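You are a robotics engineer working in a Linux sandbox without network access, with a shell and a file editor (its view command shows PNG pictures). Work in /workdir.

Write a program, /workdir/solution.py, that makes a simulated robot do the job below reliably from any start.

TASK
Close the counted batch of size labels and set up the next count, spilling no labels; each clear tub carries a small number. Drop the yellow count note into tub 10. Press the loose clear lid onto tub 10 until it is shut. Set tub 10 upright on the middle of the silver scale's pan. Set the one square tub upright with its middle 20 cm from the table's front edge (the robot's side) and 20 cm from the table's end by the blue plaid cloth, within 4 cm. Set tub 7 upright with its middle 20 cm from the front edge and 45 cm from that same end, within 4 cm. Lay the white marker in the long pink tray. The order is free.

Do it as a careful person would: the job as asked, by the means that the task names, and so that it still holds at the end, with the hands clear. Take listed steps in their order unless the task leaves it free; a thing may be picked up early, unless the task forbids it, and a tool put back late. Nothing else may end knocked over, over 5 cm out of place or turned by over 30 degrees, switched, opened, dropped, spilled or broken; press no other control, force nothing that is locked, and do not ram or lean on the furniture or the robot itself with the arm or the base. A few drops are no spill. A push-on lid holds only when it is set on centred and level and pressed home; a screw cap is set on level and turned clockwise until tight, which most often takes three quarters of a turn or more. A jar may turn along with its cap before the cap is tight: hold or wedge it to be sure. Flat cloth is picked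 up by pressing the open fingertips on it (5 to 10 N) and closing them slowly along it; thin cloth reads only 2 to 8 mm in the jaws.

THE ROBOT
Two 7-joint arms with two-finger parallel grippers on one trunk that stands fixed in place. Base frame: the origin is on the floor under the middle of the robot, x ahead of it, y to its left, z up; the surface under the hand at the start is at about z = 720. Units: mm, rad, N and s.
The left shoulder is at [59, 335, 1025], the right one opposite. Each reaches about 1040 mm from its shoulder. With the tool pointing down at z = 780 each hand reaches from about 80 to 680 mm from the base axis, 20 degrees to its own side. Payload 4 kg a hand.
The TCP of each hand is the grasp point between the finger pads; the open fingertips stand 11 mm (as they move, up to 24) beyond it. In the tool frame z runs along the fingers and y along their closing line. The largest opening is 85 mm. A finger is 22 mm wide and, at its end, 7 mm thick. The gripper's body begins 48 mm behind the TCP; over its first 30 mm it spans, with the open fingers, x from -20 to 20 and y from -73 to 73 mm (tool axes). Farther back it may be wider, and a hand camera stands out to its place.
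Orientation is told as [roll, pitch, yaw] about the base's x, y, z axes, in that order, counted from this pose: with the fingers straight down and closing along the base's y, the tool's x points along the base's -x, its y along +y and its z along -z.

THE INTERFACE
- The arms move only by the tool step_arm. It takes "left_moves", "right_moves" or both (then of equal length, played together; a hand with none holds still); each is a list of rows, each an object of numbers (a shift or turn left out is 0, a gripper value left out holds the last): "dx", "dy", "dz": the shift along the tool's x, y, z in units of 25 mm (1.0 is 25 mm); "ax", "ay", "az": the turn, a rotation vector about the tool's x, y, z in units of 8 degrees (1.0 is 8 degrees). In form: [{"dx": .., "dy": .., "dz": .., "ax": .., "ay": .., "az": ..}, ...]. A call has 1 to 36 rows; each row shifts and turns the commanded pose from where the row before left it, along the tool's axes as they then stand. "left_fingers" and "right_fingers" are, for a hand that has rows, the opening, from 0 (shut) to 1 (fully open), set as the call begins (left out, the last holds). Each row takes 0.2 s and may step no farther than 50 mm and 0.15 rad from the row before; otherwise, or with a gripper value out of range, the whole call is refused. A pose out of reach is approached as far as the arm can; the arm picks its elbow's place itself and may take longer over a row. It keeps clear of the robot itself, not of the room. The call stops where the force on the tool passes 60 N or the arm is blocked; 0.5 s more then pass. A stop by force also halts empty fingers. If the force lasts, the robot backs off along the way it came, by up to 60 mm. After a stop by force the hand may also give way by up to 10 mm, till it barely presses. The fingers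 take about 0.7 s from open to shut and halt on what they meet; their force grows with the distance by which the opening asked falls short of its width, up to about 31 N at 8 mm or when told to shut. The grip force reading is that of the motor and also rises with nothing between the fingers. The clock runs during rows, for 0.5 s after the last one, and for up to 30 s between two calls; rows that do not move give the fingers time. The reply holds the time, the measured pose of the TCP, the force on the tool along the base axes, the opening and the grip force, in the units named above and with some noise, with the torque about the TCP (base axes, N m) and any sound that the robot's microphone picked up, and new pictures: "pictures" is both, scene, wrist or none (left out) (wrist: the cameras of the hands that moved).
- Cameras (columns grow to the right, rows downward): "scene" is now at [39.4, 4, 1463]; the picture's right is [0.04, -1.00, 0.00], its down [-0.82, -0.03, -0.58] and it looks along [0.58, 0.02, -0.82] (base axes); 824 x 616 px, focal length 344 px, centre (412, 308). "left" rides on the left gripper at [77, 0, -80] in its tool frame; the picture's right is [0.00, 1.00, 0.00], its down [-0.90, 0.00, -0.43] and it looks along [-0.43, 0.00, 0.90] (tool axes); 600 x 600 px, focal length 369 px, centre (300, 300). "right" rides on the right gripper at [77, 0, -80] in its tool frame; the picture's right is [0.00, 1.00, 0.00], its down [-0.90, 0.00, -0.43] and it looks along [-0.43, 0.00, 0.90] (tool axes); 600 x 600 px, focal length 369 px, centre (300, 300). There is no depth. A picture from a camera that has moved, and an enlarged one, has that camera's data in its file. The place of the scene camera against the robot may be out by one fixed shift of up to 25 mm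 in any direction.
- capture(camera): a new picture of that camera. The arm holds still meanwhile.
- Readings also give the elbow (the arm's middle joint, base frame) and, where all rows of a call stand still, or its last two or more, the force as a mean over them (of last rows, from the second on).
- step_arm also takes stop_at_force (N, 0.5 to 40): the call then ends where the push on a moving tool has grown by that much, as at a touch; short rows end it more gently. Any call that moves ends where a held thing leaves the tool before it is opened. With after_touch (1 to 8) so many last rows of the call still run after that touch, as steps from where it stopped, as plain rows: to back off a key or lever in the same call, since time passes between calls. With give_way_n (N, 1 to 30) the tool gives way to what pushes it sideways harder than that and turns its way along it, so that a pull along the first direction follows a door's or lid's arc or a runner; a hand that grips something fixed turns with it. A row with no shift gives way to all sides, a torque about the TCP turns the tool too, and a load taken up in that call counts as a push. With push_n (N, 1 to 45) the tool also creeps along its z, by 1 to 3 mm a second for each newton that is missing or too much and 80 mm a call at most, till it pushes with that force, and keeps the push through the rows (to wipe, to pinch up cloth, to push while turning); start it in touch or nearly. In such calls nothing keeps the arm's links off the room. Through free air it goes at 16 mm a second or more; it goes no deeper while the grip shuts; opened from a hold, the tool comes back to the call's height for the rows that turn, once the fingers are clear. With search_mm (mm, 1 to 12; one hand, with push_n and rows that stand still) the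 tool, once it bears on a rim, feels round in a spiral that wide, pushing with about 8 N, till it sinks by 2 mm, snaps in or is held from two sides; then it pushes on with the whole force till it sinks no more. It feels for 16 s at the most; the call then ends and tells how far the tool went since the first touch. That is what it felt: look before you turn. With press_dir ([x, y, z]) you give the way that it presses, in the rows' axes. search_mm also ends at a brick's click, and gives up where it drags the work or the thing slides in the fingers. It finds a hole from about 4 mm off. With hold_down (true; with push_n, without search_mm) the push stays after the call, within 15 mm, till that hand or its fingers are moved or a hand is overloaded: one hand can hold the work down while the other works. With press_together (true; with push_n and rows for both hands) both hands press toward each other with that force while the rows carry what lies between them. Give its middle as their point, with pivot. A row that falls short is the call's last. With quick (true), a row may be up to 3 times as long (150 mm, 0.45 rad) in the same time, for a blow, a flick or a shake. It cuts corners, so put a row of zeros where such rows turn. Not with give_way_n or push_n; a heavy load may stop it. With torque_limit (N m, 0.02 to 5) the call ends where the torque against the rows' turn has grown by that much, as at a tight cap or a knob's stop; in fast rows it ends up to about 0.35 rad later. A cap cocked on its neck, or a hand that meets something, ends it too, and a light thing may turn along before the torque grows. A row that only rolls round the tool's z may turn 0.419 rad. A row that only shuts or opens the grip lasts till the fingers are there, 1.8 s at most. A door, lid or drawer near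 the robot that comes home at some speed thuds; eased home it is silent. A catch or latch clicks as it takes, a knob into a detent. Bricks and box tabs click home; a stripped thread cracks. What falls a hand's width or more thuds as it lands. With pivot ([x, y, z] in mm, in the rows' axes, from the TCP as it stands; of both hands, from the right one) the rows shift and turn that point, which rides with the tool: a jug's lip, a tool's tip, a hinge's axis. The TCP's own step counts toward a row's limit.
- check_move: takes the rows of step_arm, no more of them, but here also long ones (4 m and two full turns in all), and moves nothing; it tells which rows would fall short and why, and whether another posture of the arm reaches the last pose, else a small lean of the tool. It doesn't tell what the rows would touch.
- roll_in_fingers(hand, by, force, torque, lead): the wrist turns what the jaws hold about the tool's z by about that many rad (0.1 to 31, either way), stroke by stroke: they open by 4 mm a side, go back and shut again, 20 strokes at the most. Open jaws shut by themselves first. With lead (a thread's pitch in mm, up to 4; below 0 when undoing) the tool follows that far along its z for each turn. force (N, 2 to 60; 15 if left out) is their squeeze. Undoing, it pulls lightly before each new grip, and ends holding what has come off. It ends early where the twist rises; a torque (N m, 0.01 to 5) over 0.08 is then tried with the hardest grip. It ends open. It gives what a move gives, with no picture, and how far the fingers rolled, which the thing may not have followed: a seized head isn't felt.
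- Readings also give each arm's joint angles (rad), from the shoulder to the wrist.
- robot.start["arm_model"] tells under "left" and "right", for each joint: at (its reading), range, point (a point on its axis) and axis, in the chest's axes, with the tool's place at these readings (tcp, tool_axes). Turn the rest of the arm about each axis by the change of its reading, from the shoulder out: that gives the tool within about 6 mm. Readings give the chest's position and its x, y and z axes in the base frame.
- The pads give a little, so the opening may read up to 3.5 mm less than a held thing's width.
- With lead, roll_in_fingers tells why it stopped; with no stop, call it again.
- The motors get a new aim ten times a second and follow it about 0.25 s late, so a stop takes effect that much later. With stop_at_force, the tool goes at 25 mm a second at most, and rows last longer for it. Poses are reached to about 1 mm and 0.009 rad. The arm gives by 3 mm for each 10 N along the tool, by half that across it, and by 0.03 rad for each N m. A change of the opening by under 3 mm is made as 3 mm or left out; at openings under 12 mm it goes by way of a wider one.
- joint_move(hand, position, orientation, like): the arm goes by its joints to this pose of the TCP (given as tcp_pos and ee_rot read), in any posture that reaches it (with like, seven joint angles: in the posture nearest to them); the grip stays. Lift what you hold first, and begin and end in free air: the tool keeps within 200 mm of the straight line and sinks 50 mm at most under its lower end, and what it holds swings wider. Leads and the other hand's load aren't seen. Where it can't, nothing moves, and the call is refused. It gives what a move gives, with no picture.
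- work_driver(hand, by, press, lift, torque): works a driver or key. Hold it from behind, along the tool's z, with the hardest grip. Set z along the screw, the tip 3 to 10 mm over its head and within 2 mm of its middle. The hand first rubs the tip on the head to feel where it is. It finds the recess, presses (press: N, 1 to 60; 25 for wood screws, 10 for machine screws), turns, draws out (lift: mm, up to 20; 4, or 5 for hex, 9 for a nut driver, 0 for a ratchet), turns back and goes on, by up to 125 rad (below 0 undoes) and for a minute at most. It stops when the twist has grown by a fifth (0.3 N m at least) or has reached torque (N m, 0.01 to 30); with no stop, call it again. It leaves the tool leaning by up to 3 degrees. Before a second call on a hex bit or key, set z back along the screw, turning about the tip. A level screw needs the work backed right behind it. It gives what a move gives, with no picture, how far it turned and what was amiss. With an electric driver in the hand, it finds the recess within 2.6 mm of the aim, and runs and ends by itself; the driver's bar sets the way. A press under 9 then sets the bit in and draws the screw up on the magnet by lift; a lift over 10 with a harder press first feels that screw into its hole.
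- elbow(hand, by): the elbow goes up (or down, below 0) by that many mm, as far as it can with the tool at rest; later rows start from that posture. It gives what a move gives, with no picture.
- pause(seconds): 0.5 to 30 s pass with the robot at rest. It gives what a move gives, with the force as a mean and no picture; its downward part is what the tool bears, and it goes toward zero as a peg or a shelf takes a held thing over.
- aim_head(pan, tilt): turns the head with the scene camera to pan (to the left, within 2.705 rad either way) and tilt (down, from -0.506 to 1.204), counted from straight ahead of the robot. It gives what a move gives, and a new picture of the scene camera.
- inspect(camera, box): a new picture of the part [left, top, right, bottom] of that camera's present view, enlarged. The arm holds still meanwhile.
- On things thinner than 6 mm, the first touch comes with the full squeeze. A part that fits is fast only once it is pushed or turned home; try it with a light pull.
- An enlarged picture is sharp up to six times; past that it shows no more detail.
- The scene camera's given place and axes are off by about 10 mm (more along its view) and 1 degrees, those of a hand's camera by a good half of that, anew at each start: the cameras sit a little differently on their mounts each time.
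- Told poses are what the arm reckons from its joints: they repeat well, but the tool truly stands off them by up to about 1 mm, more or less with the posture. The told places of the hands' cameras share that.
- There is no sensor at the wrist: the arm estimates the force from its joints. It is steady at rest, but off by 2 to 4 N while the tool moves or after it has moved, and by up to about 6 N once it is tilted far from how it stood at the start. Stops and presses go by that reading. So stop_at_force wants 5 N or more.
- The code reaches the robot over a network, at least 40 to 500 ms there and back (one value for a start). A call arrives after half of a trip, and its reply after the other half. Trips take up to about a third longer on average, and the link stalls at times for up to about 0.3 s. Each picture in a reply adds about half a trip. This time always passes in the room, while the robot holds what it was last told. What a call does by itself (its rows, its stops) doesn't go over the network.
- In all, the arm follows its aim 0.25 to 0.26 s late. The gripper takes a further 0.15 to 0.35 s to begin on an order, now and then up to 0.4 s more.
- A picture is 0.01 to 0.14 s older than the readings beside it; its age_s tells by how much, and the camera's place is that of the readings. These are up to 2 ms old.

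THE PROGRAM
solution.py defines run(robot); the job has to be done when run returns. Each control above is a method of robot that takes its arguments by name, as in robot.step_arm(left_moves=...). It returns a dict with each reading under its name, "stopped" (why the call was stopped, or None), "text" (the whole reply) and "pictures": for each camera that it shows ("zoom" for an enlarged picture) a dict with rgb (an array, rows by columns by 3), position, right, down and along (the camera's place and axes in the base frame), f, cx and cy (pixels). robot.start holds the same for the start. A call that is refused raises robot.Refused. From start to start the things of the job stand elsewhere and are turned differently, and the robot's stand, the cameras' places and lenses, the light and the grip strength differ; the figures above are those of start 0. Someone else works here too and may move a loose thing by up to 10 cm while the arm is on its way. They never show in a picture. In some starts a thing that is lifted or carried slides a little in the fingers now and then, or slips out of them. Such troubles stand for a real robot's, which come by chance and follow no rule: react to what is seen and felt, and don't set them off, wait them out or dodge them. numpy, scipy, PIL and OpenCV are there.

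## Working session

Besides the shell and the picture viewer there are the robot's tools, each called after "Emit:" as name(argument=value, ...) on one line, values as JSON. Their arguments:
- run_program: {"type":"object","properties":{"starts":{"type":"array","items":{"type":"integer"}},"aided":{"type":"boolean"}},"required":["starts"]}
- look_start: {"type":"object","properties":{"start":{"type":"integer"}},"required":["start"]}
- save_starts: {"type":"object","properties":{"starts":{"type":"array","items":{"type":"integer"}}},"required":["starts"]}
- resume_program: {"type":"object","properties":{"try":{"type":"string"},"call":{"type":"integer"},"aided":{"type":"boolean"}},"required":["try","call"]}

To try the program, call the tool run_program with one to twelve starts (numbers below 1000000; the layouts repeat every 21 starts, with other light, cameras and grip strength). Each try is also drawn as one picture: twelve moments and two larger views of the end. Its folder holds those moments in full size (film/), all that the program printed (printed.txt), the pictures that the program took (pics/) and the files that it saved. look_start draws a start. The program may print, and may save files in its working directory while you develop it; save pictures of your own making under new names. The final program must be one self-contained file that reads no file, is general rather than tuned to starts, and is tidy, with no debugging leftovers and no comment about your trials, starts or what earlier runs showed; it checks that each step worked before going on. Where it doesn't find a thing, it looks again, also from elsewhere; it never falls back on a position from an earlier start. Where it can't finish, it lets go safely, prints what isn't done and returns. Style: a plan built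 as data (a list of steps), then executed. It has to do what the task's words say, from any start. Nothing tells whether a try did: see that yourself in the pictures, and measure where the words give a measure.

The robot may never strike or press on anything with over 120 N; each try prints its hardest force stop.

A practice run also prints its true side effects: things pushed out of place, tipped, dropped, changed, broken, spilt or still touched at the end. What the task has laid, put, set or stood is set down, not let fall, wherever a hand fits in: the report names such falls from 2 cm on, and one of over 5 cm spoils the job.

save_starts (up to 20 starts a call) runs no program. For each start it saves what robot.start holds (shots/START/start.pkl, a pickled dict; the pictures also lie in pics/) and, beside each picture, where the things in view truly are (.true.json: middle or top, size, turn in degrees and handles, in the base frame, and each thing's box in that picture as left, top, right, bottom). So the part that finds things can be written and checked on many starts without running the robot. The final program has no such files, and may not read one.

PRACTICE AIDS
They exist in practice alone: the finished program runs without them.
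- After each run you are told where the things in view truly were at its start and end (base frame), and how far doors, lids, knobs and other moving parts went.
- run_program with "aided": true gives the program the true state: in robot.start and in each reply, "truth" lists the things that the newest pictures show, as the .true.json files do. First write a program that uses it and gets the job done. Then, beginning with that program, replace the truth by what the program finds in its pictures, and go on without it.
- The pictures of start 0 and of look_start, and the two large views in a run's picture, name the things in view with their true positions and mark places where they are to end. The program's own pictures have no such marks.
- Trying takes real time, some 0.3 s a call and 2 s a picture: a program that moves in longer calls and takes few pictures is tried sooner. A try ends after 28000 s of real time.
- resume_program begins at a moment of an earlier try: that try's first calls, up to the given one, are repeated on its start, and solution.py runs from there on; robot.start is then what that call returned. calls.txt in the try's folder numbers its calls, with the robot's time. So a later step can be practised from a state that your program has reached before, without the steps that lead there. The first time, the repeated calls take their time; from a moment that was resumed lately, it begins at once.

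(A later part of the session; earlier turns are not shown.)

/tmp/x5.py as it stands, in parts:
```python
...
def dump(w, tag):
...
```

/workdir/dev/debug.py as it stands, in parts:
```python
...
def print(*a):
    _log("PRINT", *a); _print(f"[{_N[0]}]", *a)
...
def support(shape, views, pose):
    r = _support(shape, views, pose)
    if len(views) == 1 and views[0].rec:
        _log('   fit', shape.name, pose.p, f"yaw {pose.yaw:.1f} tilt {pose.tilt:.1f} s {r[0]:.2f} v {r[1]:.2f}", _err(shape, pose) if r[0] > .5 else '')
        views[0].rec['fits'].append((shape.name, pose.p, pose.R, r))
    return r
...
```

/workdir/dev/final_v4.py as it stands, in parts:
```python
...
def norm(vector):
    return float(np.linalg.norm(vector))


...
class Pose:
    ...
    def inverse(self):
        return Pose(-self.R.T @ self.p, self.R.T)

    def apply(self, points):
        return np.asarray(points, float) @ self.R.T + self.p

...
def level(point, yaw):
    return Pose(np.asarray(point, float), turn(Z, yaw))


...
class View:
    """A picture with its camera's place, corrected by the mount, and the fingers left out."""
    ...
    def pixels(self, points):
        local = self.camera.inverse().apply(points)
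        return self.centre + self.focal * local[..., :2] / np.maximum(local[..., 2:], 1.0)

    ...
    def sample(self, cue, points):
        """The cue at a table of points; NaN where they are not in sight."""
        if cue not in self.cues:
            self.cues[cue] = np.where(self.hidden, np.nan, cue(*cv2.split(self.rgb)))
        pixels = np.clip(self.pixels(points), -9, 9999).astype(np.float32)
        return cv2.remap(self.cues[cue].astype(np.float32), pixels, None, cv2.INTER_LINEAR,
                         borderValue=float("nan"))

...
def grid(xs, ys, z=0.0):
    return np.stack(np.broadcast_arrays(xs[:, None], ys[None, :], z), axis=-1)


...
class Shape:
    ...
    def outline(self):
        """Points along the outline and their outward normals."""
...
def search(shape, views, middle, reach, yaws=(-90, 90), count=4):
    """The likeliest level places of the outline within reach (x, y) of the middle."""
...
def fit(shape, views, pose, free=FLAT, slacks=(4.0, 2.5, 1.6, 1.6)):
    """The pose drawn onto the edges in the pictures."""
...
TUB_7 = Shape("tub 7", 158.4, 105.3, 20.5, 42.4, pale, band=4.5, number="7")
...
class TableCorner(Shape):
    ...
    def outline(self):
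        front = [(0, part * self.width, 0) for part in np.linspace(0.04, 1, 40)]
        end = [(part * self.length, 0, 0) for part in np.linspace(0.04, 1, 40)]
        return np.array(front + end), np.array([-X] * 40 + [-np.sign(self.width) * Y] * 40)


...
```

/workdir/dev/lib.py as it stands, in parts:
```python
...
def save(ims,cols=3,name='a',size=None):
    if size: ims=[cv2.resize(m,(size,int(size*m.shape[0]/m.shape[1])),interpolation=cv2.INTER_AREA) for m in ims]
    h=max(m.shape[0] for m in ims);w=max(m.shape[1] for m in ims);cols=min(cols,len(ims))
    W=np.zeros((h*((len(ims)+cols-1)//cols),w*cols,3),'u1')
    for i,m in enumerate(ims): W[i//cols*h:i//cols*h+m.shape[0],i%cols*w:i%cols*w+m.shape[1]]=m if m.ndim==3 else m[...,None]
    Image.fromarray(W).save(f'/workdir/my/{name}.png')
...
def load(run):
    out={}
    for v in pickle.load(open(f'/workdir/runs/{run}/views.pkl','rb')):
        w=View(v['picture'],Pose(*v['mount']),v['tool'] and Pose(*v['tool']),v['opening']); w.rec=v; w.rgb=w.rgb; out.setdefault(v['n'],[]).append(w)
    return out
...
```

View /workdir/my/a.png

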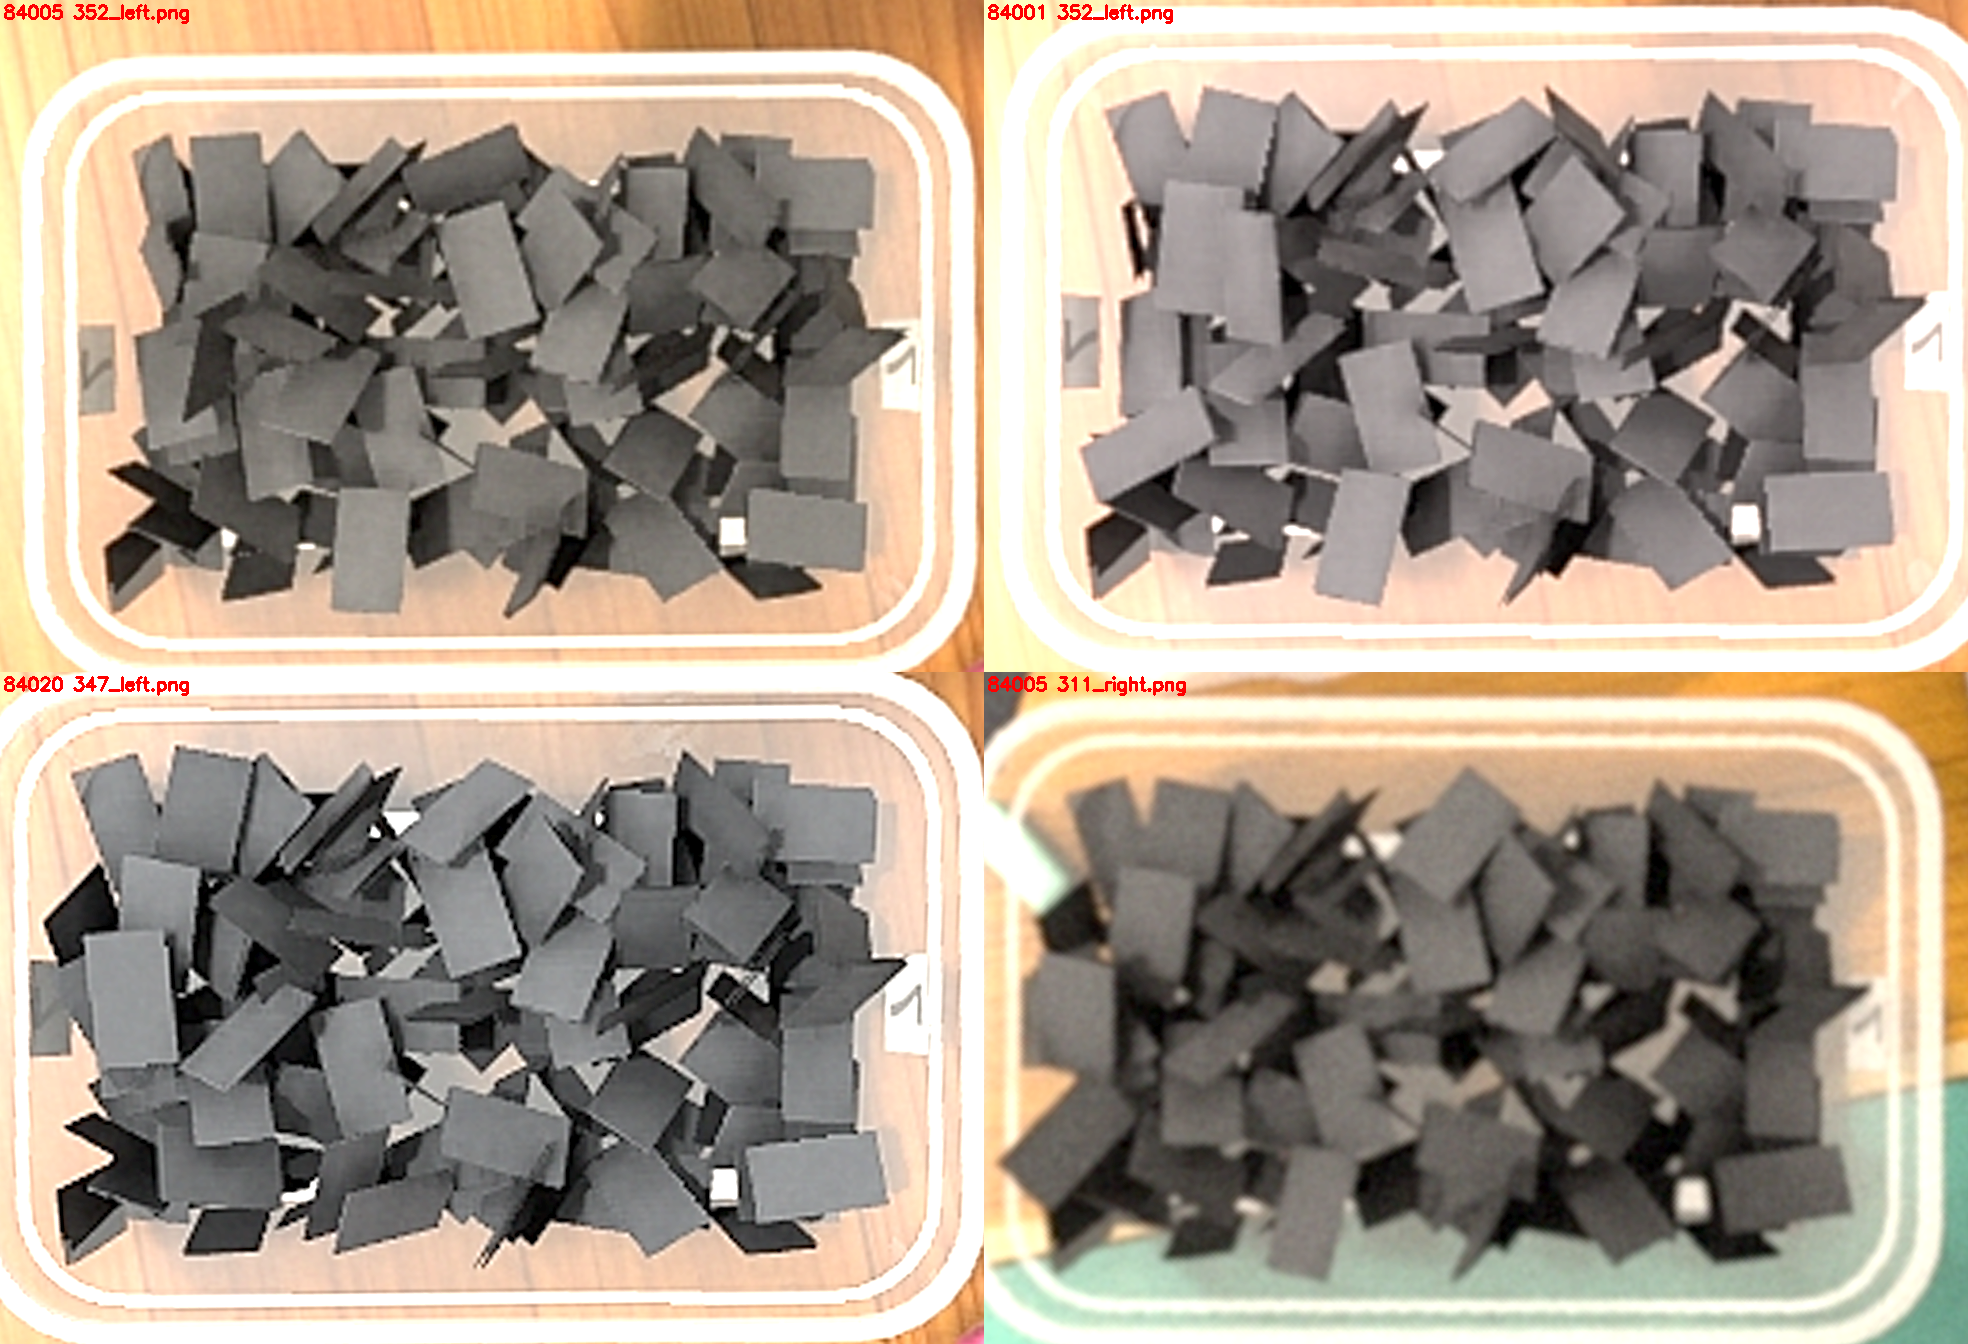

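```bash
cd /workdir && sed -n 205,300p solution.py; sed -n 466,520p solution.py; sed -n 841,1094p solution.py; cat dev/xr.sh dev/xw.sh dev/xq.sh dev/build.sh; ls dev
```

```text
# ---------------------------------------------------------------- pictures

def pale(r, g, b):
    return np.log(np.minimum(np.minimum(r, g), b) + 15)


def bright(r, g, b):
    return np.log((r + g + b) / 3 + 10)


def yellow(r, g, b):
    return 2.0 * (np.minimum(r, g) - b) / (np.maximum(r, g) + 15)


def pink(r, g, b):
    return np.clip(5 * np.minimum(b - g, r - b) / (r + 25), 0, 0.7)


def green(r, g, b):
    return (g - r) / (g + r + 20)


def grey(r, g, b):
    return (np.minimum(np.minimum(r, g), b) + 3) / (np.maximum(np.maximum(r, g), b) + 3)


def wooden(r, g, b):
    return np.maximum(r - g, 12) / 60


def gripper_parts(opening):
    """Corner points, in the tool frame, of convex parts that enclose the fingers."""
    half = opening / 2
    tip = math.sqrt(57.5 ** 2 - (half - 5.5) ** 2) - 33
    finger = [(11, half, tip), (11, half + 8, tip), (11, half, tip - 38), (11, half + 17, tip - 38)]
    links = [(18, half, tip - 38), (18, half + 28, tip - 38), (20, 0, -55), (20, 70, -55)]
    return [np.array([(sx * x, sy * y, z) for x, y, z in part for sx in (-1, 1)])
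            for part in (finger, links) for sy in (-1, 1)]


class View:
    """A picture with its camera's place, corrected by the mount, and the fingers left out."""

    def __init__(self, picture, mount=None, tool=None, opening=OPEN):
        self.rgb = picture["rgb"].astype(np.float32)
        self.focal = picture["f"]
        self.centre = np.array([picture["cx"], picture["cy"]]) - 0.5
        axes = np.array([picture["right"], picture["down"], picture["along"]], float).T
        self.camera = Pose(np.array(picture["position"], float), axes)
        if mount is not None:
            self.camera = self.camera @ mount
        self.hidden = np.zeros(self.rgb.shape[:2], np.uint8)
        for part in gripper_parts(opening) if tool is not None else ():
            hull = cv2.convexHull(self.pixels(tool.apply(part)).astype(np.int32))
            cv2.fillConvexPoly(self.hidden, hull, 1)
        self.hidden = cv2.dilate(self.hidden, np.ones((9, 9), np.uint8))
        self.cues = {}

    def pixels(self, points):
        local = self.camera.inverse().apply(points)
        return self.centre + self.focal * local[..., :2] / np.maximum(local[..., 2:], 1.0)

    def rays(self, pixels):
        """Unit directions in the camera's frame."""
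        rays = np.c_[(pixels - self.centre) / self.focal, np.ones(len(pixels))]
        return rays / np.linalg.norm(rays, axis=1, keepdims=True)

    def sample(self, cue, points):
        """The cue at a table of points; NaN where they are not in sight."""
        if cue not in self.cues:
            self.cues[cue] = np.where(self.hidden, np.nan, cue(*cv2.split(self.rgb)))
        pixels = np.clip(self.pixels(points), -9, 9999).astype(np.float32)
        return cv2.remap(self.cues[cue].astype(np.float32), pixels, None, cv2.INTER_LINEAR,
                         borderValue=float("nan"))

    def differs_from(self, other):
        """Whether more than a speck has changed against another picture from the same place."""
        change = cv2.blur(bright(*cv2.split(self.rgb)) - bright(*cv2.split(other.rgb)), (3, 3))
        return np.sum(abs(change - np.median(change)) > 0.45) > 450

    def grain(self, points):
        """Millimetres to a pixel at these points."""
        return np.linalg.norm(points - self.camera.p, axis=-1) / self.focal


def grid(xs, ys, z=0.0):
    return np.stack(np.broadcast_arrays(xs[:, None], ys[None, :], z), axis=-1)


def patch(views, cue, pose, xs, ys):
    """The median of a cue over a patch of a thing; NaN if it is not in sight."""
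    points = pose.apply(grid(np.linspace(*xs, 9), np.linspace(*ys, 7)))
    values = np.concatenate([view.sample(cue, points).ravel() for view in views])
    values = values[np.isfinite(values)]
    return float(np.median(values)) if len(values) > 10 else math.nan


FLAT, LOOSE = [0, 1, 5], [0, 1, 2, 3, 4, 5]     # the shifts and turns that a fit may change


def edge_offsets(shape, view, pose, slack):
    """For each point of the outline: how far outside it the edge shows, and how clearly."""
    points, normals = shape.outline()
    span = max(1, round(view.grain(pose.p) / 0.2))
    offsets = 0.2 * np.arange(-round(slack / 0.2) - 2 * span, round(slack / 0.2) + 2 * span + 1)
    across = points[:, None] + offsets[:, None] * normals[:, None]
    along = np.cross(Z, normals)[:, None]
    profile = np.mean([view.sample(shape.cue, pose.apply(across + mm * along))
                       for mm in (-1.5, 0, 1.5)], axis=0)
    out_of_sight = np.isnan(profile).any(axis=1)
    profile = cv2.blur(np.nan_to_num(profile), (span | 1, 1))
    profile[out_of_sight] = np.nan
    steps = (profile[:, :-2 * span] - profile[:, 2 * span:])[:, span:-span]
    offsets = offsets[2 * span:-2 * span]
    picks = np.nan_to_num(steps * (1 - 0.3 * (offsets / slack) ** 2)).argmax(axis=1)
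    return offsets[picks], steps[np.arange(len(picks)), picks]


def fit(shape, views, pose, free=FLAT, slacks=(4.0, 2.5, 1.6, 1.6)):
    """The pose drawn onto the edges in the pictures."""
    points, normals = shape.outline()
    for slack in slacks:
        rows, offsets, weights = [], [], []
        for view in views:
            offset, step = edge_offsets(shape, view, pose, slack)
            ray = points - pose.inverse().apply(view.camera.p)
            sense = normals - np.outer(np.sum(normals * ray, axis=1) / ray[:, 2], Z)
            rows.append(np.c_[sense, np.cross(points, sense) / 100][:, free])
            offsets.append(offset)
            weights.append(np.clip(np.nan_to_num(step) / 0.25, 0, 1) / view.grain(pose.p) ** 2)
        rows, offsets, weights = (np.concatenate(part) for part in (rows, offsets, weights))
        change, trust = np.zeros(6), weights
        for _ in range(8):
            normal = (rows.T * trust) @ rows + 0.05 * np.eye(len(free))
            change[free] = np.linalg.solve(normal, (rows.T * trust) @ offsets)
            trust = weights / (1 + ((rows @ change[free] - offsets) / (0.3 * slack)) ** 2) ** 2
        pose = pose @ Pose(change[:3], cv2.Rodrigues(change[3:] / 100)[0])
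    return pose


def support(shape, views, pose):
    """The share of the outline in sight that has its edge in place, and the share in sight.

    An edge that is lost in glare counts as out of sight."""
    points, normals = shape.outline()
    hits, weights = [], []
    for view in views:
        offset, step = edge_offsets(shape, view, pose, shape.blur + 2.3)
        grain = view.grain(pose.p)
        hits.append((abs(offset) < shape.blur + grain) & (np.nan_to_num(step) > 0.07))
        glare = view.sample(pale, pose.apply([points + 3 * normals]))[0] > pale(235, 235, 235)
def standing(shape, pose):
    """The thing's pose if it stands on the table at this place."""
    return level(at_height(pose.p, TABLE_Z + shape.height), pose.yaw)


def match(shape, views, guess, in_sight, loose=False):
    """The outline fitted near the guess, and how well the pictures bear it out.

    in_sight is the part of it that ought to be seen; a loose one may also lean or lie higher."""
    pose = fit(shape, views, guess)
    share, seen = support(shape, views, pose)
    if loose and shape.band and share < 0.8:
        free = fit(shape, views, pose, LOOSE, (5.0, 4.0, 3.0, 2.0, 1.6, 1.6))
        free_share, free_seen = support(shape, views, free)
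        rise = abs(free.p[2] - guess.p[2])
        if free_share > max(share + 0.15, 0.85) and rise < 25:
            flat = level(at_height(free.p, guess.p[2]), free.yaw)
            pose, share, seen = flat if free.tilt < 5 and rise < 7 else free, free_share, free_seen
    pose = vetted(shape, views, pose)
    return pose, 0.0 if pose is None else share * min(1.0, seen / in_sight)


def match_around(shape, views, known, in_sight):
    """The best match for a level thing that may have slid or turned a little."""
    guesses = search(shape, views, known.p, 70, (known.yaw - 44, known.yaw + 44), count=2)
    return max((match(shape, views, guess, in_sight) for guess in (known, *guesses)),
               key=lambda found: found[1])


class World:
    """Both hands, and where the things were last seen."""

    def __init__(self, robot):
        self.link = Link(robot)
        self.hands = [Hand(self.link, "left"), Hand(self.link, "right")]
        self.where = {}
        self.known_at = {}          # where each thing was last seen close, or set down
        self.carried = None         # the thing in the working hand, and the tool in its frame
        self.grips_tried = []
        self.note_dropped = False
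        self.lid_is_on = False      # set on tub 10, as far as has been seen and felt
        self.corner = None          # the table's corner by the cloth, and its pose
        self.table = None
        self.side = 1
        self.working = None
        self.last_view = None
        self.acts = 0
        self.troubles = (Trouble, robot.Refused)

    def use(self, hand):
        """Makes room for this hand."""
        if self.working not in (None, hand):
            self.working.travel(self.working.rest)
        self.working = hand
        return hand

    def park(self):
        self.use(None)

    def is_parked(self):
        return self.working is None

    def hand_for(self, point):
        """The hand at work if the point is not far over on the other side, else the nearer one."""
        if self.working is not None and point[1] * self.working.sign > -80:
            return self.working
        return self.hands[int(point[1] < 0)]

    def survey(self):
        """Views of the whole work place; the first ones also calibrate the hand cameras."""
        shots = []
        for hand, (ahead, aside, distance, yaw) in product(self.hands, SURVEY):
            point = np.array([ahead, aside * hand.sign, TABLE_Z])
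            self.use(hand).travel(hand.vantage(point, distance, yaw * hand.sign))
            shots.append((hand, *hand.capture()))
        if self.hands[0].mount is None:
            self.hands[0].mount, self.hands[1].mount = find_mounts(
                [View(shot[1]) for shot in shots], [self.hands.index(shot[0]) for shot in shots])
        return [View(picture, hand.mount, tool, opening) for hand, picture, tool, opening in shots]

    def take_stock(self):
        for hand in self.hands:
            hand.rise()
            hand.swing(hand.rest)
        views = self.survey()
        self.side = cloth_side(views)
        self.corner = TableCorner("the table", 280, -450 * self.side, 0, 0, wooden)
        front_quarter = np.array([330, 480 * self.side, TABLE_Z])
        guesses = search(self.corner, views, front_quarter, 200, (-20, 20))
        self.table, share = match(self.corner, views, guesses[0], 0.6) if guesses else (None, 0.0)
        if share < 0.4:
            raise Trouble("the table's corner is not to be seen")
        for shape in THINGS:
            for lead in self.candidates(shape, views, [TABLE_Z + shape.height])[:1]:
                self.where[shape] = lead

    def has_stock(self):
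        return bool(self.where)

    def candidates(self, shape, views, heights=None):
        """The places on the table where the thing may be, the clearer and nearer ones first."""
        middles = [at_height(WORK_MIDDLE, z) for z in heights or self.heights(shape)]
        guesses = [guess for middle in middles
                   for guess in search(shape, views, middle, WORK_REACH, count=8)]
        matches = [match(shape, views, guess, in_sight=1.0) for guess in guesses
                   if min(self.from_edges(guess.p)) > -20 and self.is_borne(shape, guess)]
        matches = [(pose, share) for pose, share in matches if share > 0.35]
        matches.sort(key=lambda found: max(norm(found[0].p[:2]), 850) / 1500 - found[1])
        return [pose for pose, _ in matches[:5]]

    def leads(self, shape):
        if shape in self.where:
            yield self.where[shape]
        for lead in self.candidates(shape, self.survey()):
            known = shape.band and shape in self.known_at
            if not known or norm(lead.p - self.where[shape].p) < STRAYS:
                yield lead

    def look_at(self, shape, pose, hand=None, aslant=False):
        """A close view, from above or aslant; the tray is to lie across the picture."""
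        hand = self.use(hand or self.hand_for(pose.p))
        yaw = hand.pose.facing + 120 * aslant
        if shape is TRAY:
            yaw += wrap(pose.yaw + 90 - yaw, 180)
        distance = max(CLOSE, 0.8 * shape.length) + 40 * aslant
        hand.travel(hand.vantage(pose.p, distance, yaw, turn(X, -20 * aslant * hand.sign) @ -Z))
        self.last_view = hand.look()
        return self.last_view

    def heights(self, shape):
        """The heights at which the outline may be: on the table, or where the thing may stand."""
        others = {LID: [LID_ON_TUB], SHUT_TUB: [SCALE.height + SHUT_TUB.height],
                  MARKER: [MARKER_IN_TRAY]}
        return [TABLE_Z + height for height in [shape.height] + others.get(shape, [])]

    def is_borne(self, shape, pose):
        """Whether the height goes with the place: the shut tub stands high only on the scale."""
        if shape is not SHUT_TUB or SCALE not in self.where:
            return True
        over_scale = SCALE.distance(self.where[SCALE], at_height(pose.p, TABLE_Z)) < 0
        return over_scale == (pose.p[2] > TABLE_Z + shape.height + 8)

    def examine(self, shape, lead, hand, aslant):
        """The thing's pose from a close look near the lead, or None."""
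        for _ in range(3):
            views = [self.look_at(shape, lead, hand, aslant)]
            pose, share = match(shape, views, lead, shape.in_sight)
            if share < 0.88:
                guesses = [guess for z in self.heights(shape)
                           for guess in search(shape, views, at_height(lead.p, z), 125, count=2)]
                others = [match(shape, views, guess, shape.in_sight, loose=True)
                          for guess in guesses if self.is_borne(shape, guess)]
                pose, share = max([(pose, share), *others], key=lambda found: found[1])
            if share < 0.5 or norm(pose.p - lead.p) < 30:
                return pose if share > shape.sure else None
            lead = pose
        return None

    def locate(self, shape, hand=None):
        """Where the thing is now; if need be it is sought from other sides and all over."""
        unread = []
        for lead in self.leads(shape):
            pose = self.examine(shape, lead, hand, False) or self.examine(shape, lead, hand, True)
            number = pose and self.number_on(shape, pose)
            if number == shape.number:
                return self.note_place(shape, pose)
            if pose and not number:
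                unread.append(pose)
        if not unread:
            raise Blocked(f"{shape.name} is not to be seen")
        print(f"No number can be read on what looks like {shape.name}.")
        return self.note_place(shape, unread[0])

    def note_place(self, shape, pose):
        if shape is SCALE and shape in self.known_at and pose.gap(self.where[shape])[1] > 90:
            pose = pose @ HALF_TURN     # its display may be covered by now
        self.where[shape] = pose
        self.known_at[shape] = pose.p
        return pose

    def number_on(self, shape, pose):
        """The number on a tub's stickers, unless it was read in this place; None if illegible."""
        unmoved = shape in self.known_at and norm(self.known_at[shape] - pose.p) < 40
        if unmoved or not shape.number:
            return shape.number
        hand, numbers = self.working, []
        frames = [sticker(shape, end) for end in (pose, pose @ HALF_TURN)]
        frames.sort(key=lambda frame: norm(frame.p - hand.shoulder))
        for aside, frame in product((0, 35, -35), frames):
            ray = (heading(bearing(frame.R[:, 2]) + aside) - 1.1 * Z) / math.hypot(1, 1.1)
            try:
                vantage = hand.vantage(frame.p, 290, ray=ray, slants=(0, 12))
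            except Trouble:
                continue
            hand.travel(vantage)
            hand.look()
            numbers += filter(None, [read_number(hand.magnify(frame.p), frame)])
            if shape.number in numbers or len(numbers) > 1:
                break
        return numbers[-1] if numbers else None

    def is_still_there(self, shape, hand):
        """A last look from where the hand is; what is still in its place is noted more exactly."""
        known = self.where[shape]
        pose, share = match(shape, [hand.look()], known, in_sight=0.45, loose=True)
        if (share < shape.sure - 0.1 or norm((pose.p - known.p)[:2]) > 4
                or abs(wrap(pose.yaw - known.yaw)) > 4):
            return False
        self.where[shape] = pose
        return True

    def confirm(self, shape, hand):
        if not self.is_still_there(shape, hand):
            raise Trouble(f"{shape.name} is no longer where it was")
        return self.where[shape]

    def let_go(self):
        """After a trouble: puts back what is still held, notes where it was left, gets clear."""
        hand, carried, self.carried = self.working, self.carried, None
        if hand is None:
            return
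        hand.put_back()
        if carried is not None:
            shape, hold = carried
            self.where[shape] = standing(shape, hand.pose @ hold.inverse())
        if hand.opening < 20:
            hand.grip(hand.opening + 12)
        hand.rise()

    def room(self, points, apart_from=()):
        """How far these points stay from the known things."""
        return min((float(shape.distance(pose, points).min()) for shape, pose in self.where.items()
                    if shape not in (NOTE, *apart_from)), default=math.inf)

    def under(self, shape, pose):
        """The other things that this one touches in that pose."""
        underside = pose.apply(shape.underside())
        return [other for other, place in self.where.items()
                if other is not shape and other.distance(place, underside).min() < 2]

    def hand_room(self, route, opening, apart_from=()):
        swept = [pose.apply(hand_points(opening)) for pose in spaced(route, 25, 10)]
        return self.room(np.array(swept), apart_from)

    def on_table(self, from_front, from_end, height=0.0):
        return self.table.apply([from_front, -from_end * self.side, height])

    def from_edges(self, point):
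        """How far a point lies from the table's front edge, and from its end by the cloth."""
        return self.table.inverse().apply(point)[:2] * (1, -self.side)


# ---------------------------------------------------------------- taking and setting down

#!/bin/sh
# xr.sh exp.py run : parts + debug + world restored from that run's log (for resume); exp defines exp(w)
cd /workdir; python3 - $2 > /tmp/model.py <<'PY'
import pickle,sys,re,numpy as np
run=sys.argv[1]; n=int(run.split('start')[1])%21
s=pickle.load(open(f'shots/{n}/start.pkl','rb'))
def L(x): return {k:L(v) for k,v in x.items()} if isinstance(x,dict) else np.asarray(x).tolist()
print("_MODEL =",L({k:s[k] for k in ('arm_model','chest position','chest axes')}))
log=open(f'runs/{run}/log.txt').read()
num=lambda t:[float(x) for x in t.split()]
print('_MOUNTS =',[(num(m[1]),num(m[2])) for m in re.finditer(r'mount \w+ \[(.*?)\] \[(.*?)\]',log)][:2])
m=re.search(r'table \[(.*?)\] (\S+)',log); print('_TABLE =',(num(m[1]),float(m[2])))
print('_WHERE =',{m[1]:(num(m[2]),float(m[3])) for m in re.finditer(r'survey (.*?) \[(.*?)\] (\S+)',log)})
print('''
def _run(robot):
    robot.start.update(_MODEL); w=World(robot)
    if 'left_tcp_pos' not in robot.start: w.link('pause',seconds=0.5)
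    for h,(p,r) in zip(w.hands,_MOUNTS): h.mount=Pose(np.array(p),cv2.Rodrigues(np.radians(r))[0])
    w.table=level(*_TABLE); w.corner=TableCorner("the table", 280, -450, 0, 0, wooden)
    for s in THINGS:
        if s.name in _WHERE: w.where[s]=level(*_WHERE[s.name])
    exp(w)
def hide(w):
    h=w.working; h.rise(); h.swing(Pose(np.array([200,700*h.sign,1040.]),down(90*h.sign))); w.link('aim_head',pan=2.6,tilt=-0.5)
''')
PY
cat dev/p[0-9]_*.py dev/debug.py /tmp/model.py $1 > solution.py
#!/bin/sh
# xw.sh layout [extra.py]: whole debug program, for resume from any try
cd /workdir; python3 - $1 > /tmp/model.py <<'PY'
import pickle,sys,numpy as np
s=pickle.load(open(f'shots/{sys.argv[1]}/start.pkl','rb'))
def L(x): return {k:L(v) for k,v in x.items()} if isinstance(x,dict) else np.asarray(x).tolist()
print("_MODEL =",L({k:s[k] for k in ('arm_model','chest position','chest axes')}))
print('''
_whole=_run
def _run(robot):
    robot.start.update(_MODEL)
    if 'left_tcp_pos' not in robot.start: robot.start.update(robot.pause(seconds=0.5))
    _whole(robot)
''')
PY
cat dev/p[0-9]_*.py dev/debug.py /tmp/model.py $2 > solution.py
#!/bin/sh
# xq.sh exp.py layout: parts + debug + bare world (no mounts), for resume
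cd /workdir; python3 - $2 > /tmp/model.py <<'PY'
import pickle,sys,numpy as np
s=pickle.load(open(f'shots/{sys.argv[1]}/start.pkl','rb'))
def L(x): return {k:L(v) for k,v in x.items()} if isinstance(x,dict) else np.asarray(x).tolist()
print("_MODEL =",L({k:s[k] for k in ('arm_model','chest position','chest axes')}))
print('''
def _run(robot):
    robot.start.update(_MODEL); w=World(robot)
    if 'left_tcp_pos' not in robot.start: w.link('pause',seconds=0.5)
    exp(w)
''')
PY
cat dev/p[0-9]_*.py dev/debug.py /tmp/model.py $1 > solution.py
#!/bin/sh
# build.sh [extra files...]: parts + extras -> solution.py
cd /workdir; cat dev/p[0-9]_*.py "$@" > solution.py; python3 -m pyflakes solution.py 2>/dev/null | head; python3 -c "import ast;ast.parse(open('solution.py').read())"; wc -l solution.py
base.py
build.sh
c1.py
c2.py
c3.py
c4.py
c5.py
c6.py
cands.pkl
cands2.pkl
debug.py
dims.py
e.py
e1.py
e2.py
e3.py
e4.py
e5.py
e6.py
e7.py
ed.py
ends.py
final_v1.py
final_v2.py
final_v3.py
final_v4.py
heap.py
k1.py
kin.py
last.py
lc.sh
lg.sh
lib.py
loose.py
mk.sh
mont.py
mosaic.py
mounts.pkl
p1_motion.py
p2_vision.py
p3_hand.py
p4_world.py
p5_job.py
pm.py
q1.py
q10.py
q11.py
q12.py
q13.py
q14.py
q15.py
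q16.py
q17.py
q18.py
q19.py
q2.py
q20.py
q21.py
q22.py
q23.py
q3.py
q4.py
q5.py
q6.py
q7.py
q8.py
q9.py
show.py
shut.pkl
sm.py
t1.py
t2.py
top.py
v1.py
v2.py
v3.py
x1.py
x2.py
x_drop7.py
x_pinch.py
x_t7.py
xa.py
xb.py
xd.sh
xdata.py
xdrop.py
xf.sh
xfast.py
xlib.py
xp.sh
xq.sh
xr.sh
xs.py
xt.py
xw.sh
y0.py
y1.py
y2.py
y3.py
zm.py
zs.py
```

```bash
cd /workdir && cat dev/x_t7.py; cat dev/debug.py | head -80; cat > dev/hull.py <<'E'
# visual hull of tub 7's heap at the start, from the hand pictures of whole tries
import sys,glob,json,cv2,numpy as np,pickle
sys.path.insert(0,'/workdir/dev')
import final_v4 as S
from multiprocessing import Pool
SH={'84001':(50,50),'84002':(50,0),'84005':(50,-50),'84007':(0,50),'84011':(50,0),'84020':(50,0)}
us=np.arange(-80,80.1,1.); vs=np.arange(-54,54.1,1.); zs=np.arange(20,46,1.)
def one(a):
    f,(dx,dy)=a
    j=json.load(open(f[:-4]+'.json')); j['rgb']=cv2.imread(f)[...,::-1]
    v=S.View(j); g=S.level([778+dx,-84+dy,762.4],-11)
    px=v.pixels(g.apply(S.TUB_7.outline()[0]))
    if v.camera.inverse().apply(g.p)[2]<50 or (px<5).any() or (px>595).any(): return
    gs=S.search(S.TUB_7,[v],g.p,25,(-20,0),count=1)
    if not gs: return
    p=S.fit(S.TUB_7,[v],gs[0],[0,1,2,5],(5.,4.,3.,2.,1.6,1.6)); sh,seen=S.support(S.TUB_7,[v],p)
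    if sh<0.85 or S.norm(p.p-g.p)>20: return
    out=[]
    for z in zs:
        out.append(v.sample(lambda r,g,b:np.maximum(np.maximum(r,g),b),p.apply(S.grid(us,vs,z-42.4)))>100); v.cues={}
    return f,np.array(out),p.inverse().apply(v.camera.p)
if __name__=='__main__':
    jobs=[(f,s) for k,s in SH.items() for f in sorted(glob.glob(f'/workdir/runs/104_start{k}/pics/*.png'))[:-6] if 'zoom' not in f and 'scene' not in f]
    R=[r for r in Pool(4).map(one,jobs) if r]
    for f,_,c in R: print(f[-28:],c.round())
    pickle.dump(R,open('/workdir/dev/hull.pkl','wb'))
E
python3 dev/hull.py
```

```text
def _again(world):
    for k in range(3):
        pose = world.locate(TUB_7)
        plan = plan_carry(world, TUB_7, [pose]); world.grips_tried.clear()
        landing = plan.goal @ fetch(world, TUB_7, plan)
        h = plan.hand
        box = dict(camera=h.side, box=[175, 260, 425, 510])
        up = h.pose
        h.move(up.shifted(20 * Z), up.shifted(20 * Z - 100 * X), up.shifted(20 * Z), up, stride=20)
        world.link("inspect", **box)
        short = h.lower(landing.shifted(Z), early=4)
        print(k, h.side, np.degrees(world.link.readings[h.side + "_ee_rot"]).round(), "z", landing.p[2].round(1), "w", h.opening, "short", round(short, 1))
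        release(world, plan.goal, plan.grip.opening)
        h.move(h.pose.backed(30), stride=10)
    world.locate(TUB_7)
    world.done = True
PLAN[:] = [Step("tub 7 thrice", _again, lambda w: getattr(w, "done", False))]


# ==== development only: log of calls and findings
import pickle, traceback, time as _time
np.set_printoptions(precision=1, suppress=True, linewidth=200)
_TN = {'the note':'count note','the lid':'tub lid','tub 10':'number 10 tub','tub 10 with its lid':'tub lid','tub 7':'number 7 tub','the square tub':'square number 8 tub','the scale':'kitchen scale','the tray':'long pink tray','the marker':'marker pen'}
_L = []; _V = []; _T = {}; _N = [0]; _W = []; _OUT = []
def _log(*a):
    _L.append(f"[{_N[0]}] " + " ".join(str(x) for x in a))
_print = print
def print(*a):
    _log("PRINT", *a); _print(f"[{_N[0]}]", *a)
_call = Link.__call__
def _logged(self, control, **k):
    o = _call(self, control, **k); _N[0] += 1
    if o.get('truth') is not None:
        _T.clear(); _T.update({t['name']: t for t in o['truth']})
    side = k.get('hand') or k.get('camera') or ('left' if 'left_moves' in k else 'right')
    if control in ('step_arm', 'joint_move'):
        extra = [l[:160] for l in o['text'].split('\n') if not l.startswith(('left_','right_','chest','head','time_s','pictures','left joints','right joints'))]
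        opt = {a: (round(b, 2) if isinstance(b, float) else b) for a, b in k.items() if a in ('stop_at_force','push_n', side+'_fingers')}
        _log(f"t{o['time_s']:.0f}", control[:5], side[0], len(k.get(side+'_moves', ())), opt or '', np.array(o[side+'_tcp_pos']), np.degrees(o[side+'_ee_rot']).round(), 'w', o[side+'_grip_width'], 'F', o[side+'_force'], extra or '')
    return o
Link.__call__ = _logged
_vinit = View.__init__
def _view(self, picture, mount=None, tool=None, opening=OPEN):
    _vinit(self, picture, mount, tool, opening); self.n = _N[0]
    if mount is not None and not any(v['picture'] is picture for v in _V):
        _V.append(dict(n=_N[0], picture=picture, mount=(mount.p, mount.R), tool=tool and (tool.p, tool.R), opening=opening, truth=dict(_T), fits=[]))
    self.rec = next((v for v in _V if v['picture'] is picture), None)
View.__init__ = _view
def _err(shape, pose):
    t = _T.get(_TN.get(shape.name))
    if not t: return ''
    return f"ERR {pose.p[:2] - t['centre'][:2]} {wrap(pose.yaw - 90 - (t.get('yaw') or 0), 90):.1f} truez {t['centre'][2]} tilt {t.get('tilt')}"
_support = support
def support(shape, views, pose):
    r = _support(shape, views, pose)
    if len(views) == 1 and views[0].rec:
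        _log('   fit', shape.name, pose.p, f"yaw {pose.yaw:.1f} tilt {pose.tilt:.1f} s {r[0]:.2f} v {r[1]:.2f}", _err(shape, pose) if r[0] > .5 else '')
        views[0].rec['fits'].append((shape.name, pose.p, pose.R, r))
    return r
_ls = least_squares
def least_squares(f, x, **k):
    r = _ls(f, x, **k)
    if k['f_scale'] < 1: _log('inliers', int(np.sum(np.all(abs(f(r.x).reshape(2, -1)) < 1.2, axis=0))), len(f(r.x)) // 2)
    return r
_read = read_number
def read_number(view, frame):
    r = _read(view, frame); _log('   number', r); view.rec['fits'].append(('sticker', frame.p, frame.R, r)); return r
_stock = World.take_stock
def _stocked(self):
    _W.append(self); r = _stock(self)
    for h in self.hands: _log('mount', h.side, h.mount.p, np.degrees(rotvec(h.mount.R)))
    _log('table', self.table.p, round(self.table.yaw, 2), self.side)
    for s, p in self.where.items(): _log('survey', s.name, p.p, round(p.yaw, 1))
    return r
World.take_stock = _stocked
_perform = perform
def perform(world, step):
    _log('=====', step.words); return _perform(world, step)
_run = run
def run(robot):
    try:
        _run(robot)
    except Exception:
        print(traceback.format_exc())
    finally:
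        open('log.txt', 'w').write("\n".join(_L) + "\n")
        pickle.dump(_V, open('views.pkl', 'wb'))
        _print('calls', _N[0], 'cpu', round(_time.process_time()))
def _differs(self, other):
    change = cv2.blur(bright(*cv2.split(self.rgb)) - bright(*cv2.split(other.rgb)), (3, 3))
    n = _T.get('count note'); t = _T.get('number 10 tub')
    _log('   change', np.sum(abs(change - np.median(change)) > 0.45), (t['centre'][:2], t['yaw']) if t else '', [int(c[2]) - 720 for c in n['own_corners']] if n else '')
    return _dif(self, other)
_dif = View.differs_from; View.differs_from = _differs
tart84001/pics/000_right.png [-436. -201.  406.]
start84001/pics/308_left.png [-50.  10. 227.]
start84001/pics/316_left.png [-120.  -32.  216.]
tart84002/pics/000_right.png [-366. -187.  342.]
tart84002/pics/315_right.png [  3.   0. 231.]
tart84002/pics/317_right.png [-269.    4.  195.]
tart84002/pics/322_right.png [-111.   80.  204.]
tart84005/pics/000_right.png [-388. -194.  384.]
tart84005/pics/311_right.png [  4.   3. 236.]
tart84005/pics/313_right.png [-272.    4.  194.]
tart84005/pics/318_right.png [-113.   82.  206.]
tart84007/pics/000_right.png [-381. -141.  395.]
start84007/pics/020_left.png [-65. 112. 327.]
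tart84007/pics/042_right.png [-23. -71. 317.]
start84007/pics/324_left.png [ -4.   1. 241.]
tart84011/pics/317_right.png [  3.  -0. 236.]
tart84011/pics/319_right.png [-274.   -0.  196.]
tart84011/pics/324_right.png [-114.   79.  207.]
tart84020/pics/000_right.png [-461. -151.  421.]
start84020/pics/090_left.png [-614.  -21.  208.]
tart84020/pics/306_right.png [  9.  -4. 238.]
tart84020/pics/308_right.png [-274.   10.  199.]
tart84020/pics/313_right.png [-108.   84.  211.]
```

```bash
cd /workdir && cat > dev/hull2.py <<'E'
import pickle,numpy as np,cv2,sys
R=pickle.load(open('/workdir/dev/hull.pkl','rb'))
R=[r for r in R if np.linalg.norm(r[2])<400]
zs=np.arange(20,46,1.)
free=np.sum([r[1] for r in R],axis=0)>=2
top=np.where(~free,zs[:,None,None],19).max(axis=0)
im=cv2.applyColorMap(np.clip((top.T[::-1]-19)*255/26,0,255).astype('u1'),cv2.COLORMAP_JET)
im=cv2.resize(im,None,fx=8,fy=8,interpolation=cv2.INTER_NEAREST)
for i in range(2,161,6):
    for j in range(2,109,6):
        cv2.putText(im,str(int(top[i,108-j])),(i*8-6,j*8+8),0,.45,(0,0,0),1)
cv2.imwrite('/workdir/my/a.png',im)
E
python3 dev/hull2.py; python3 - <<'E'
from PIL import Image
d='/workdir/runs/104_start84011/pics/'
o=Image.new('RGB',(1800,900))
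o.paste(Image.open(d+'319_right.png').crop((150,100,450,400)).resize((900,900),Image.LANCZOS).point(lambda v:min(255,int((v/255*1.7)**.8*255))),(0,0))
o.paste(Image.open(d+'324_right.png').crop((260,110,560,410)).resize((900,900),Image.LANCZOS).point(lambda v:min(255,int((v/255*1.7)**.8*255))),(900,0))
o.save('/workdir/my/b.png')
E
```

```text
(no output)
```

View /workdir/my/a.png

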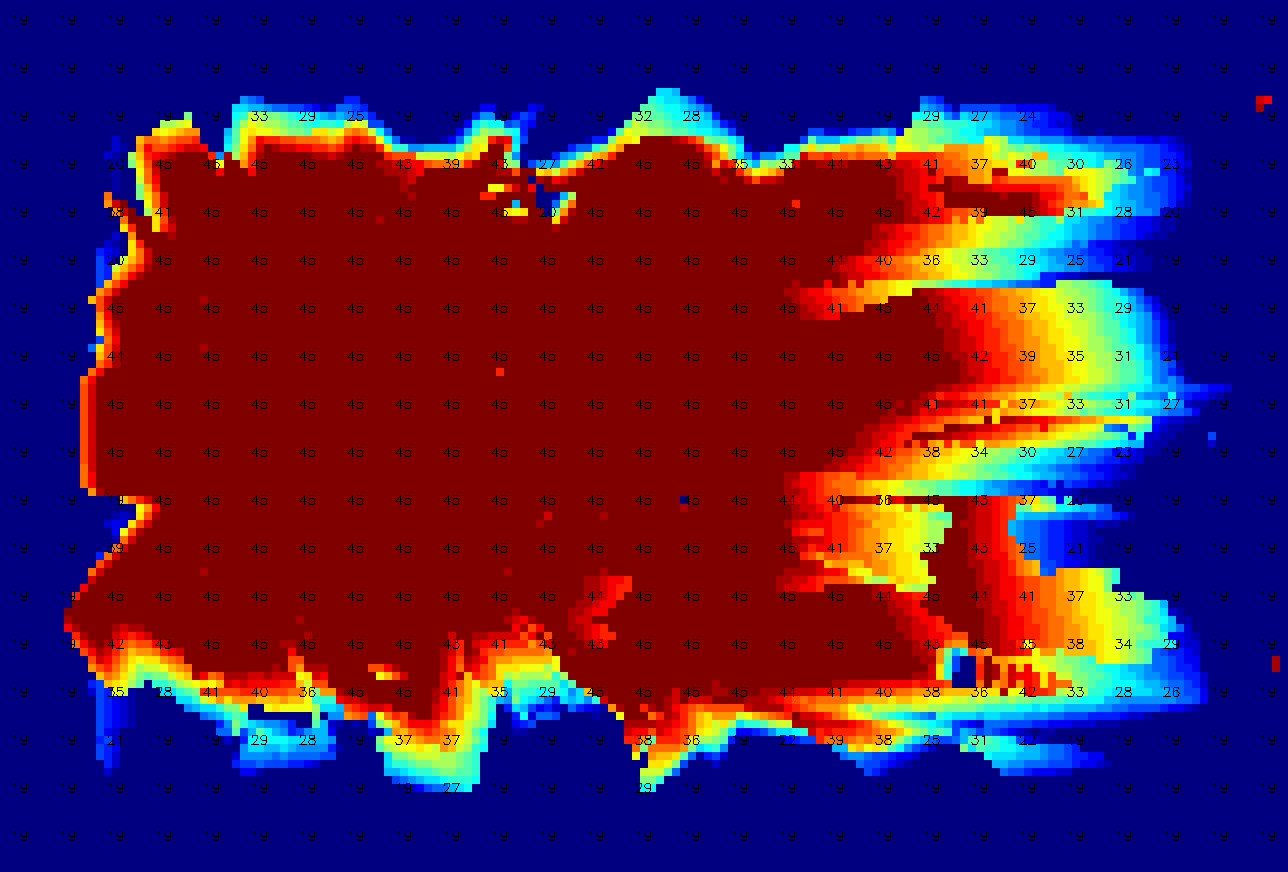

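View /workdir/my/b.png

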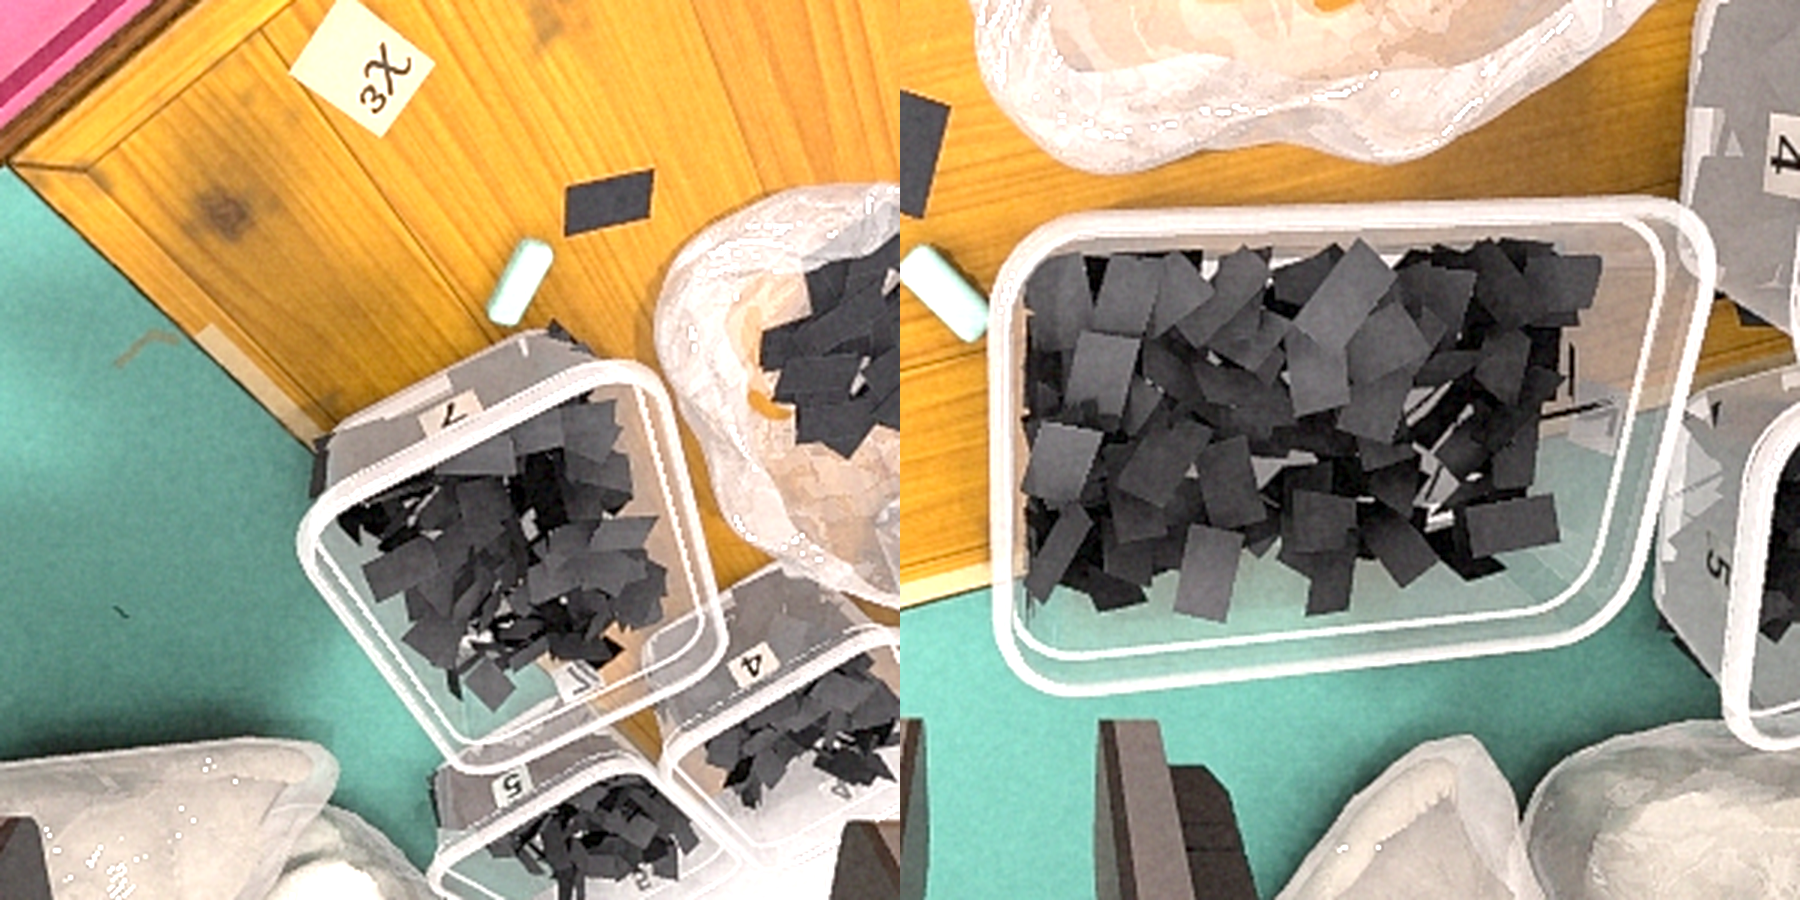

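```bash
cd /workdir && cat > dev/sweep.py <<'E'
import sys,glob,json,cv2,numpy as np,pickle
sys.path.insert(0,'/workdir/dev')
import final_v4 as S
def load(f,dx,dy):
    j=json.load(open(f[:-4]+'.json')); j['rgb']=cv2.imread(f)[...,::-1]
    v=S.View(j); g=S.level([778+dx,-84+dy,762.4],-11)
    gs=S.search(S.TUB_7,[v],g.p,25,(-20,0),count=1)
    p=S.fit(S.TUB_7,[v],gs[0],[0,1,2,5],(5.,4.,3.,2.,1.6,1.6))
    return v,p
K=3
us=np.arange(-80,80,1/K); vs=np.arange(-54,54,1/K); zs=np.arange(8,46,1.)
lum=lambda r,g,b:np.log(np.minimum((r+g+b)/3,110)+8)
sets=[('84011',(317,319,324),(50,0)),('84005',(311,313,318),(50,-50)),('84002',(315,317,322),(50,0)),('84020',(306,308,313),(50,0))]
cost=np.zeros((len(zs),len(us),len(vs)))
for k,ns,s in sets:
    V=[load(f'/workdir/runs/104_start{k}/pics/{n}_right.png',*s) for n in ns]
    for i,z in enumerate(zs):
        I=[np.nan_to_num(v.sample(lum,p.apply(S.grid(us,vs,z-42.4))),nan=4) for v,p in V]
        I=[cv2.GaussianBlur(a,(0,0),1.5)-cv2.GaussianBlur(a,(0,0),8) for a in I]
        G=lambda a:cv2.GaussianBlur(a,(0,0),7)
        for b,w in ((1,0.4),(2,1)):
            cost[i]+=w*G(I[0]*I[b])/np.sqrt((G(I[0]**2)+1e-3)*(G(I[b]**2)+1e-3))/5.6
    if k=='84011': ref=V[0]
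best=zs[cost.argmax(0)]; conf=cost.max(0)
v,p=ref
im=np.nan_to_num(np.stack([v.sample(c,p.apply(S.grid(us,vs,33-42.4))) for c in (lambda r,g,b:b,lambda r,g,b:g,lambda r,g,b:r)],-1))
im=(np.clip(im/255*1.9,0,1)**.8*255).astype('u1').transpose(1,0,2)[::-1]
im=cv2.resize(np.ascontiguousarray(im),None,fx=4,fy=4,interpolation=cv2.INTER_CUBIC)
for i in range(6,len(us),12):
    for j in range(6,len(vs),12):
        if conf[i,j]>0.45:
            z=int(best[i,j]); cv2.putText(im,str(z),(i*4-12,(len(vs)-j)*4+6),0,.6,(0,0,255) if z>=35 else (0,220,255) if z>=31 else (0,255,0),2)
cv2.imwrite('/workdir/my/a.png',im)
E
python3 dev/sweep.py
```

```text
(no output)
```

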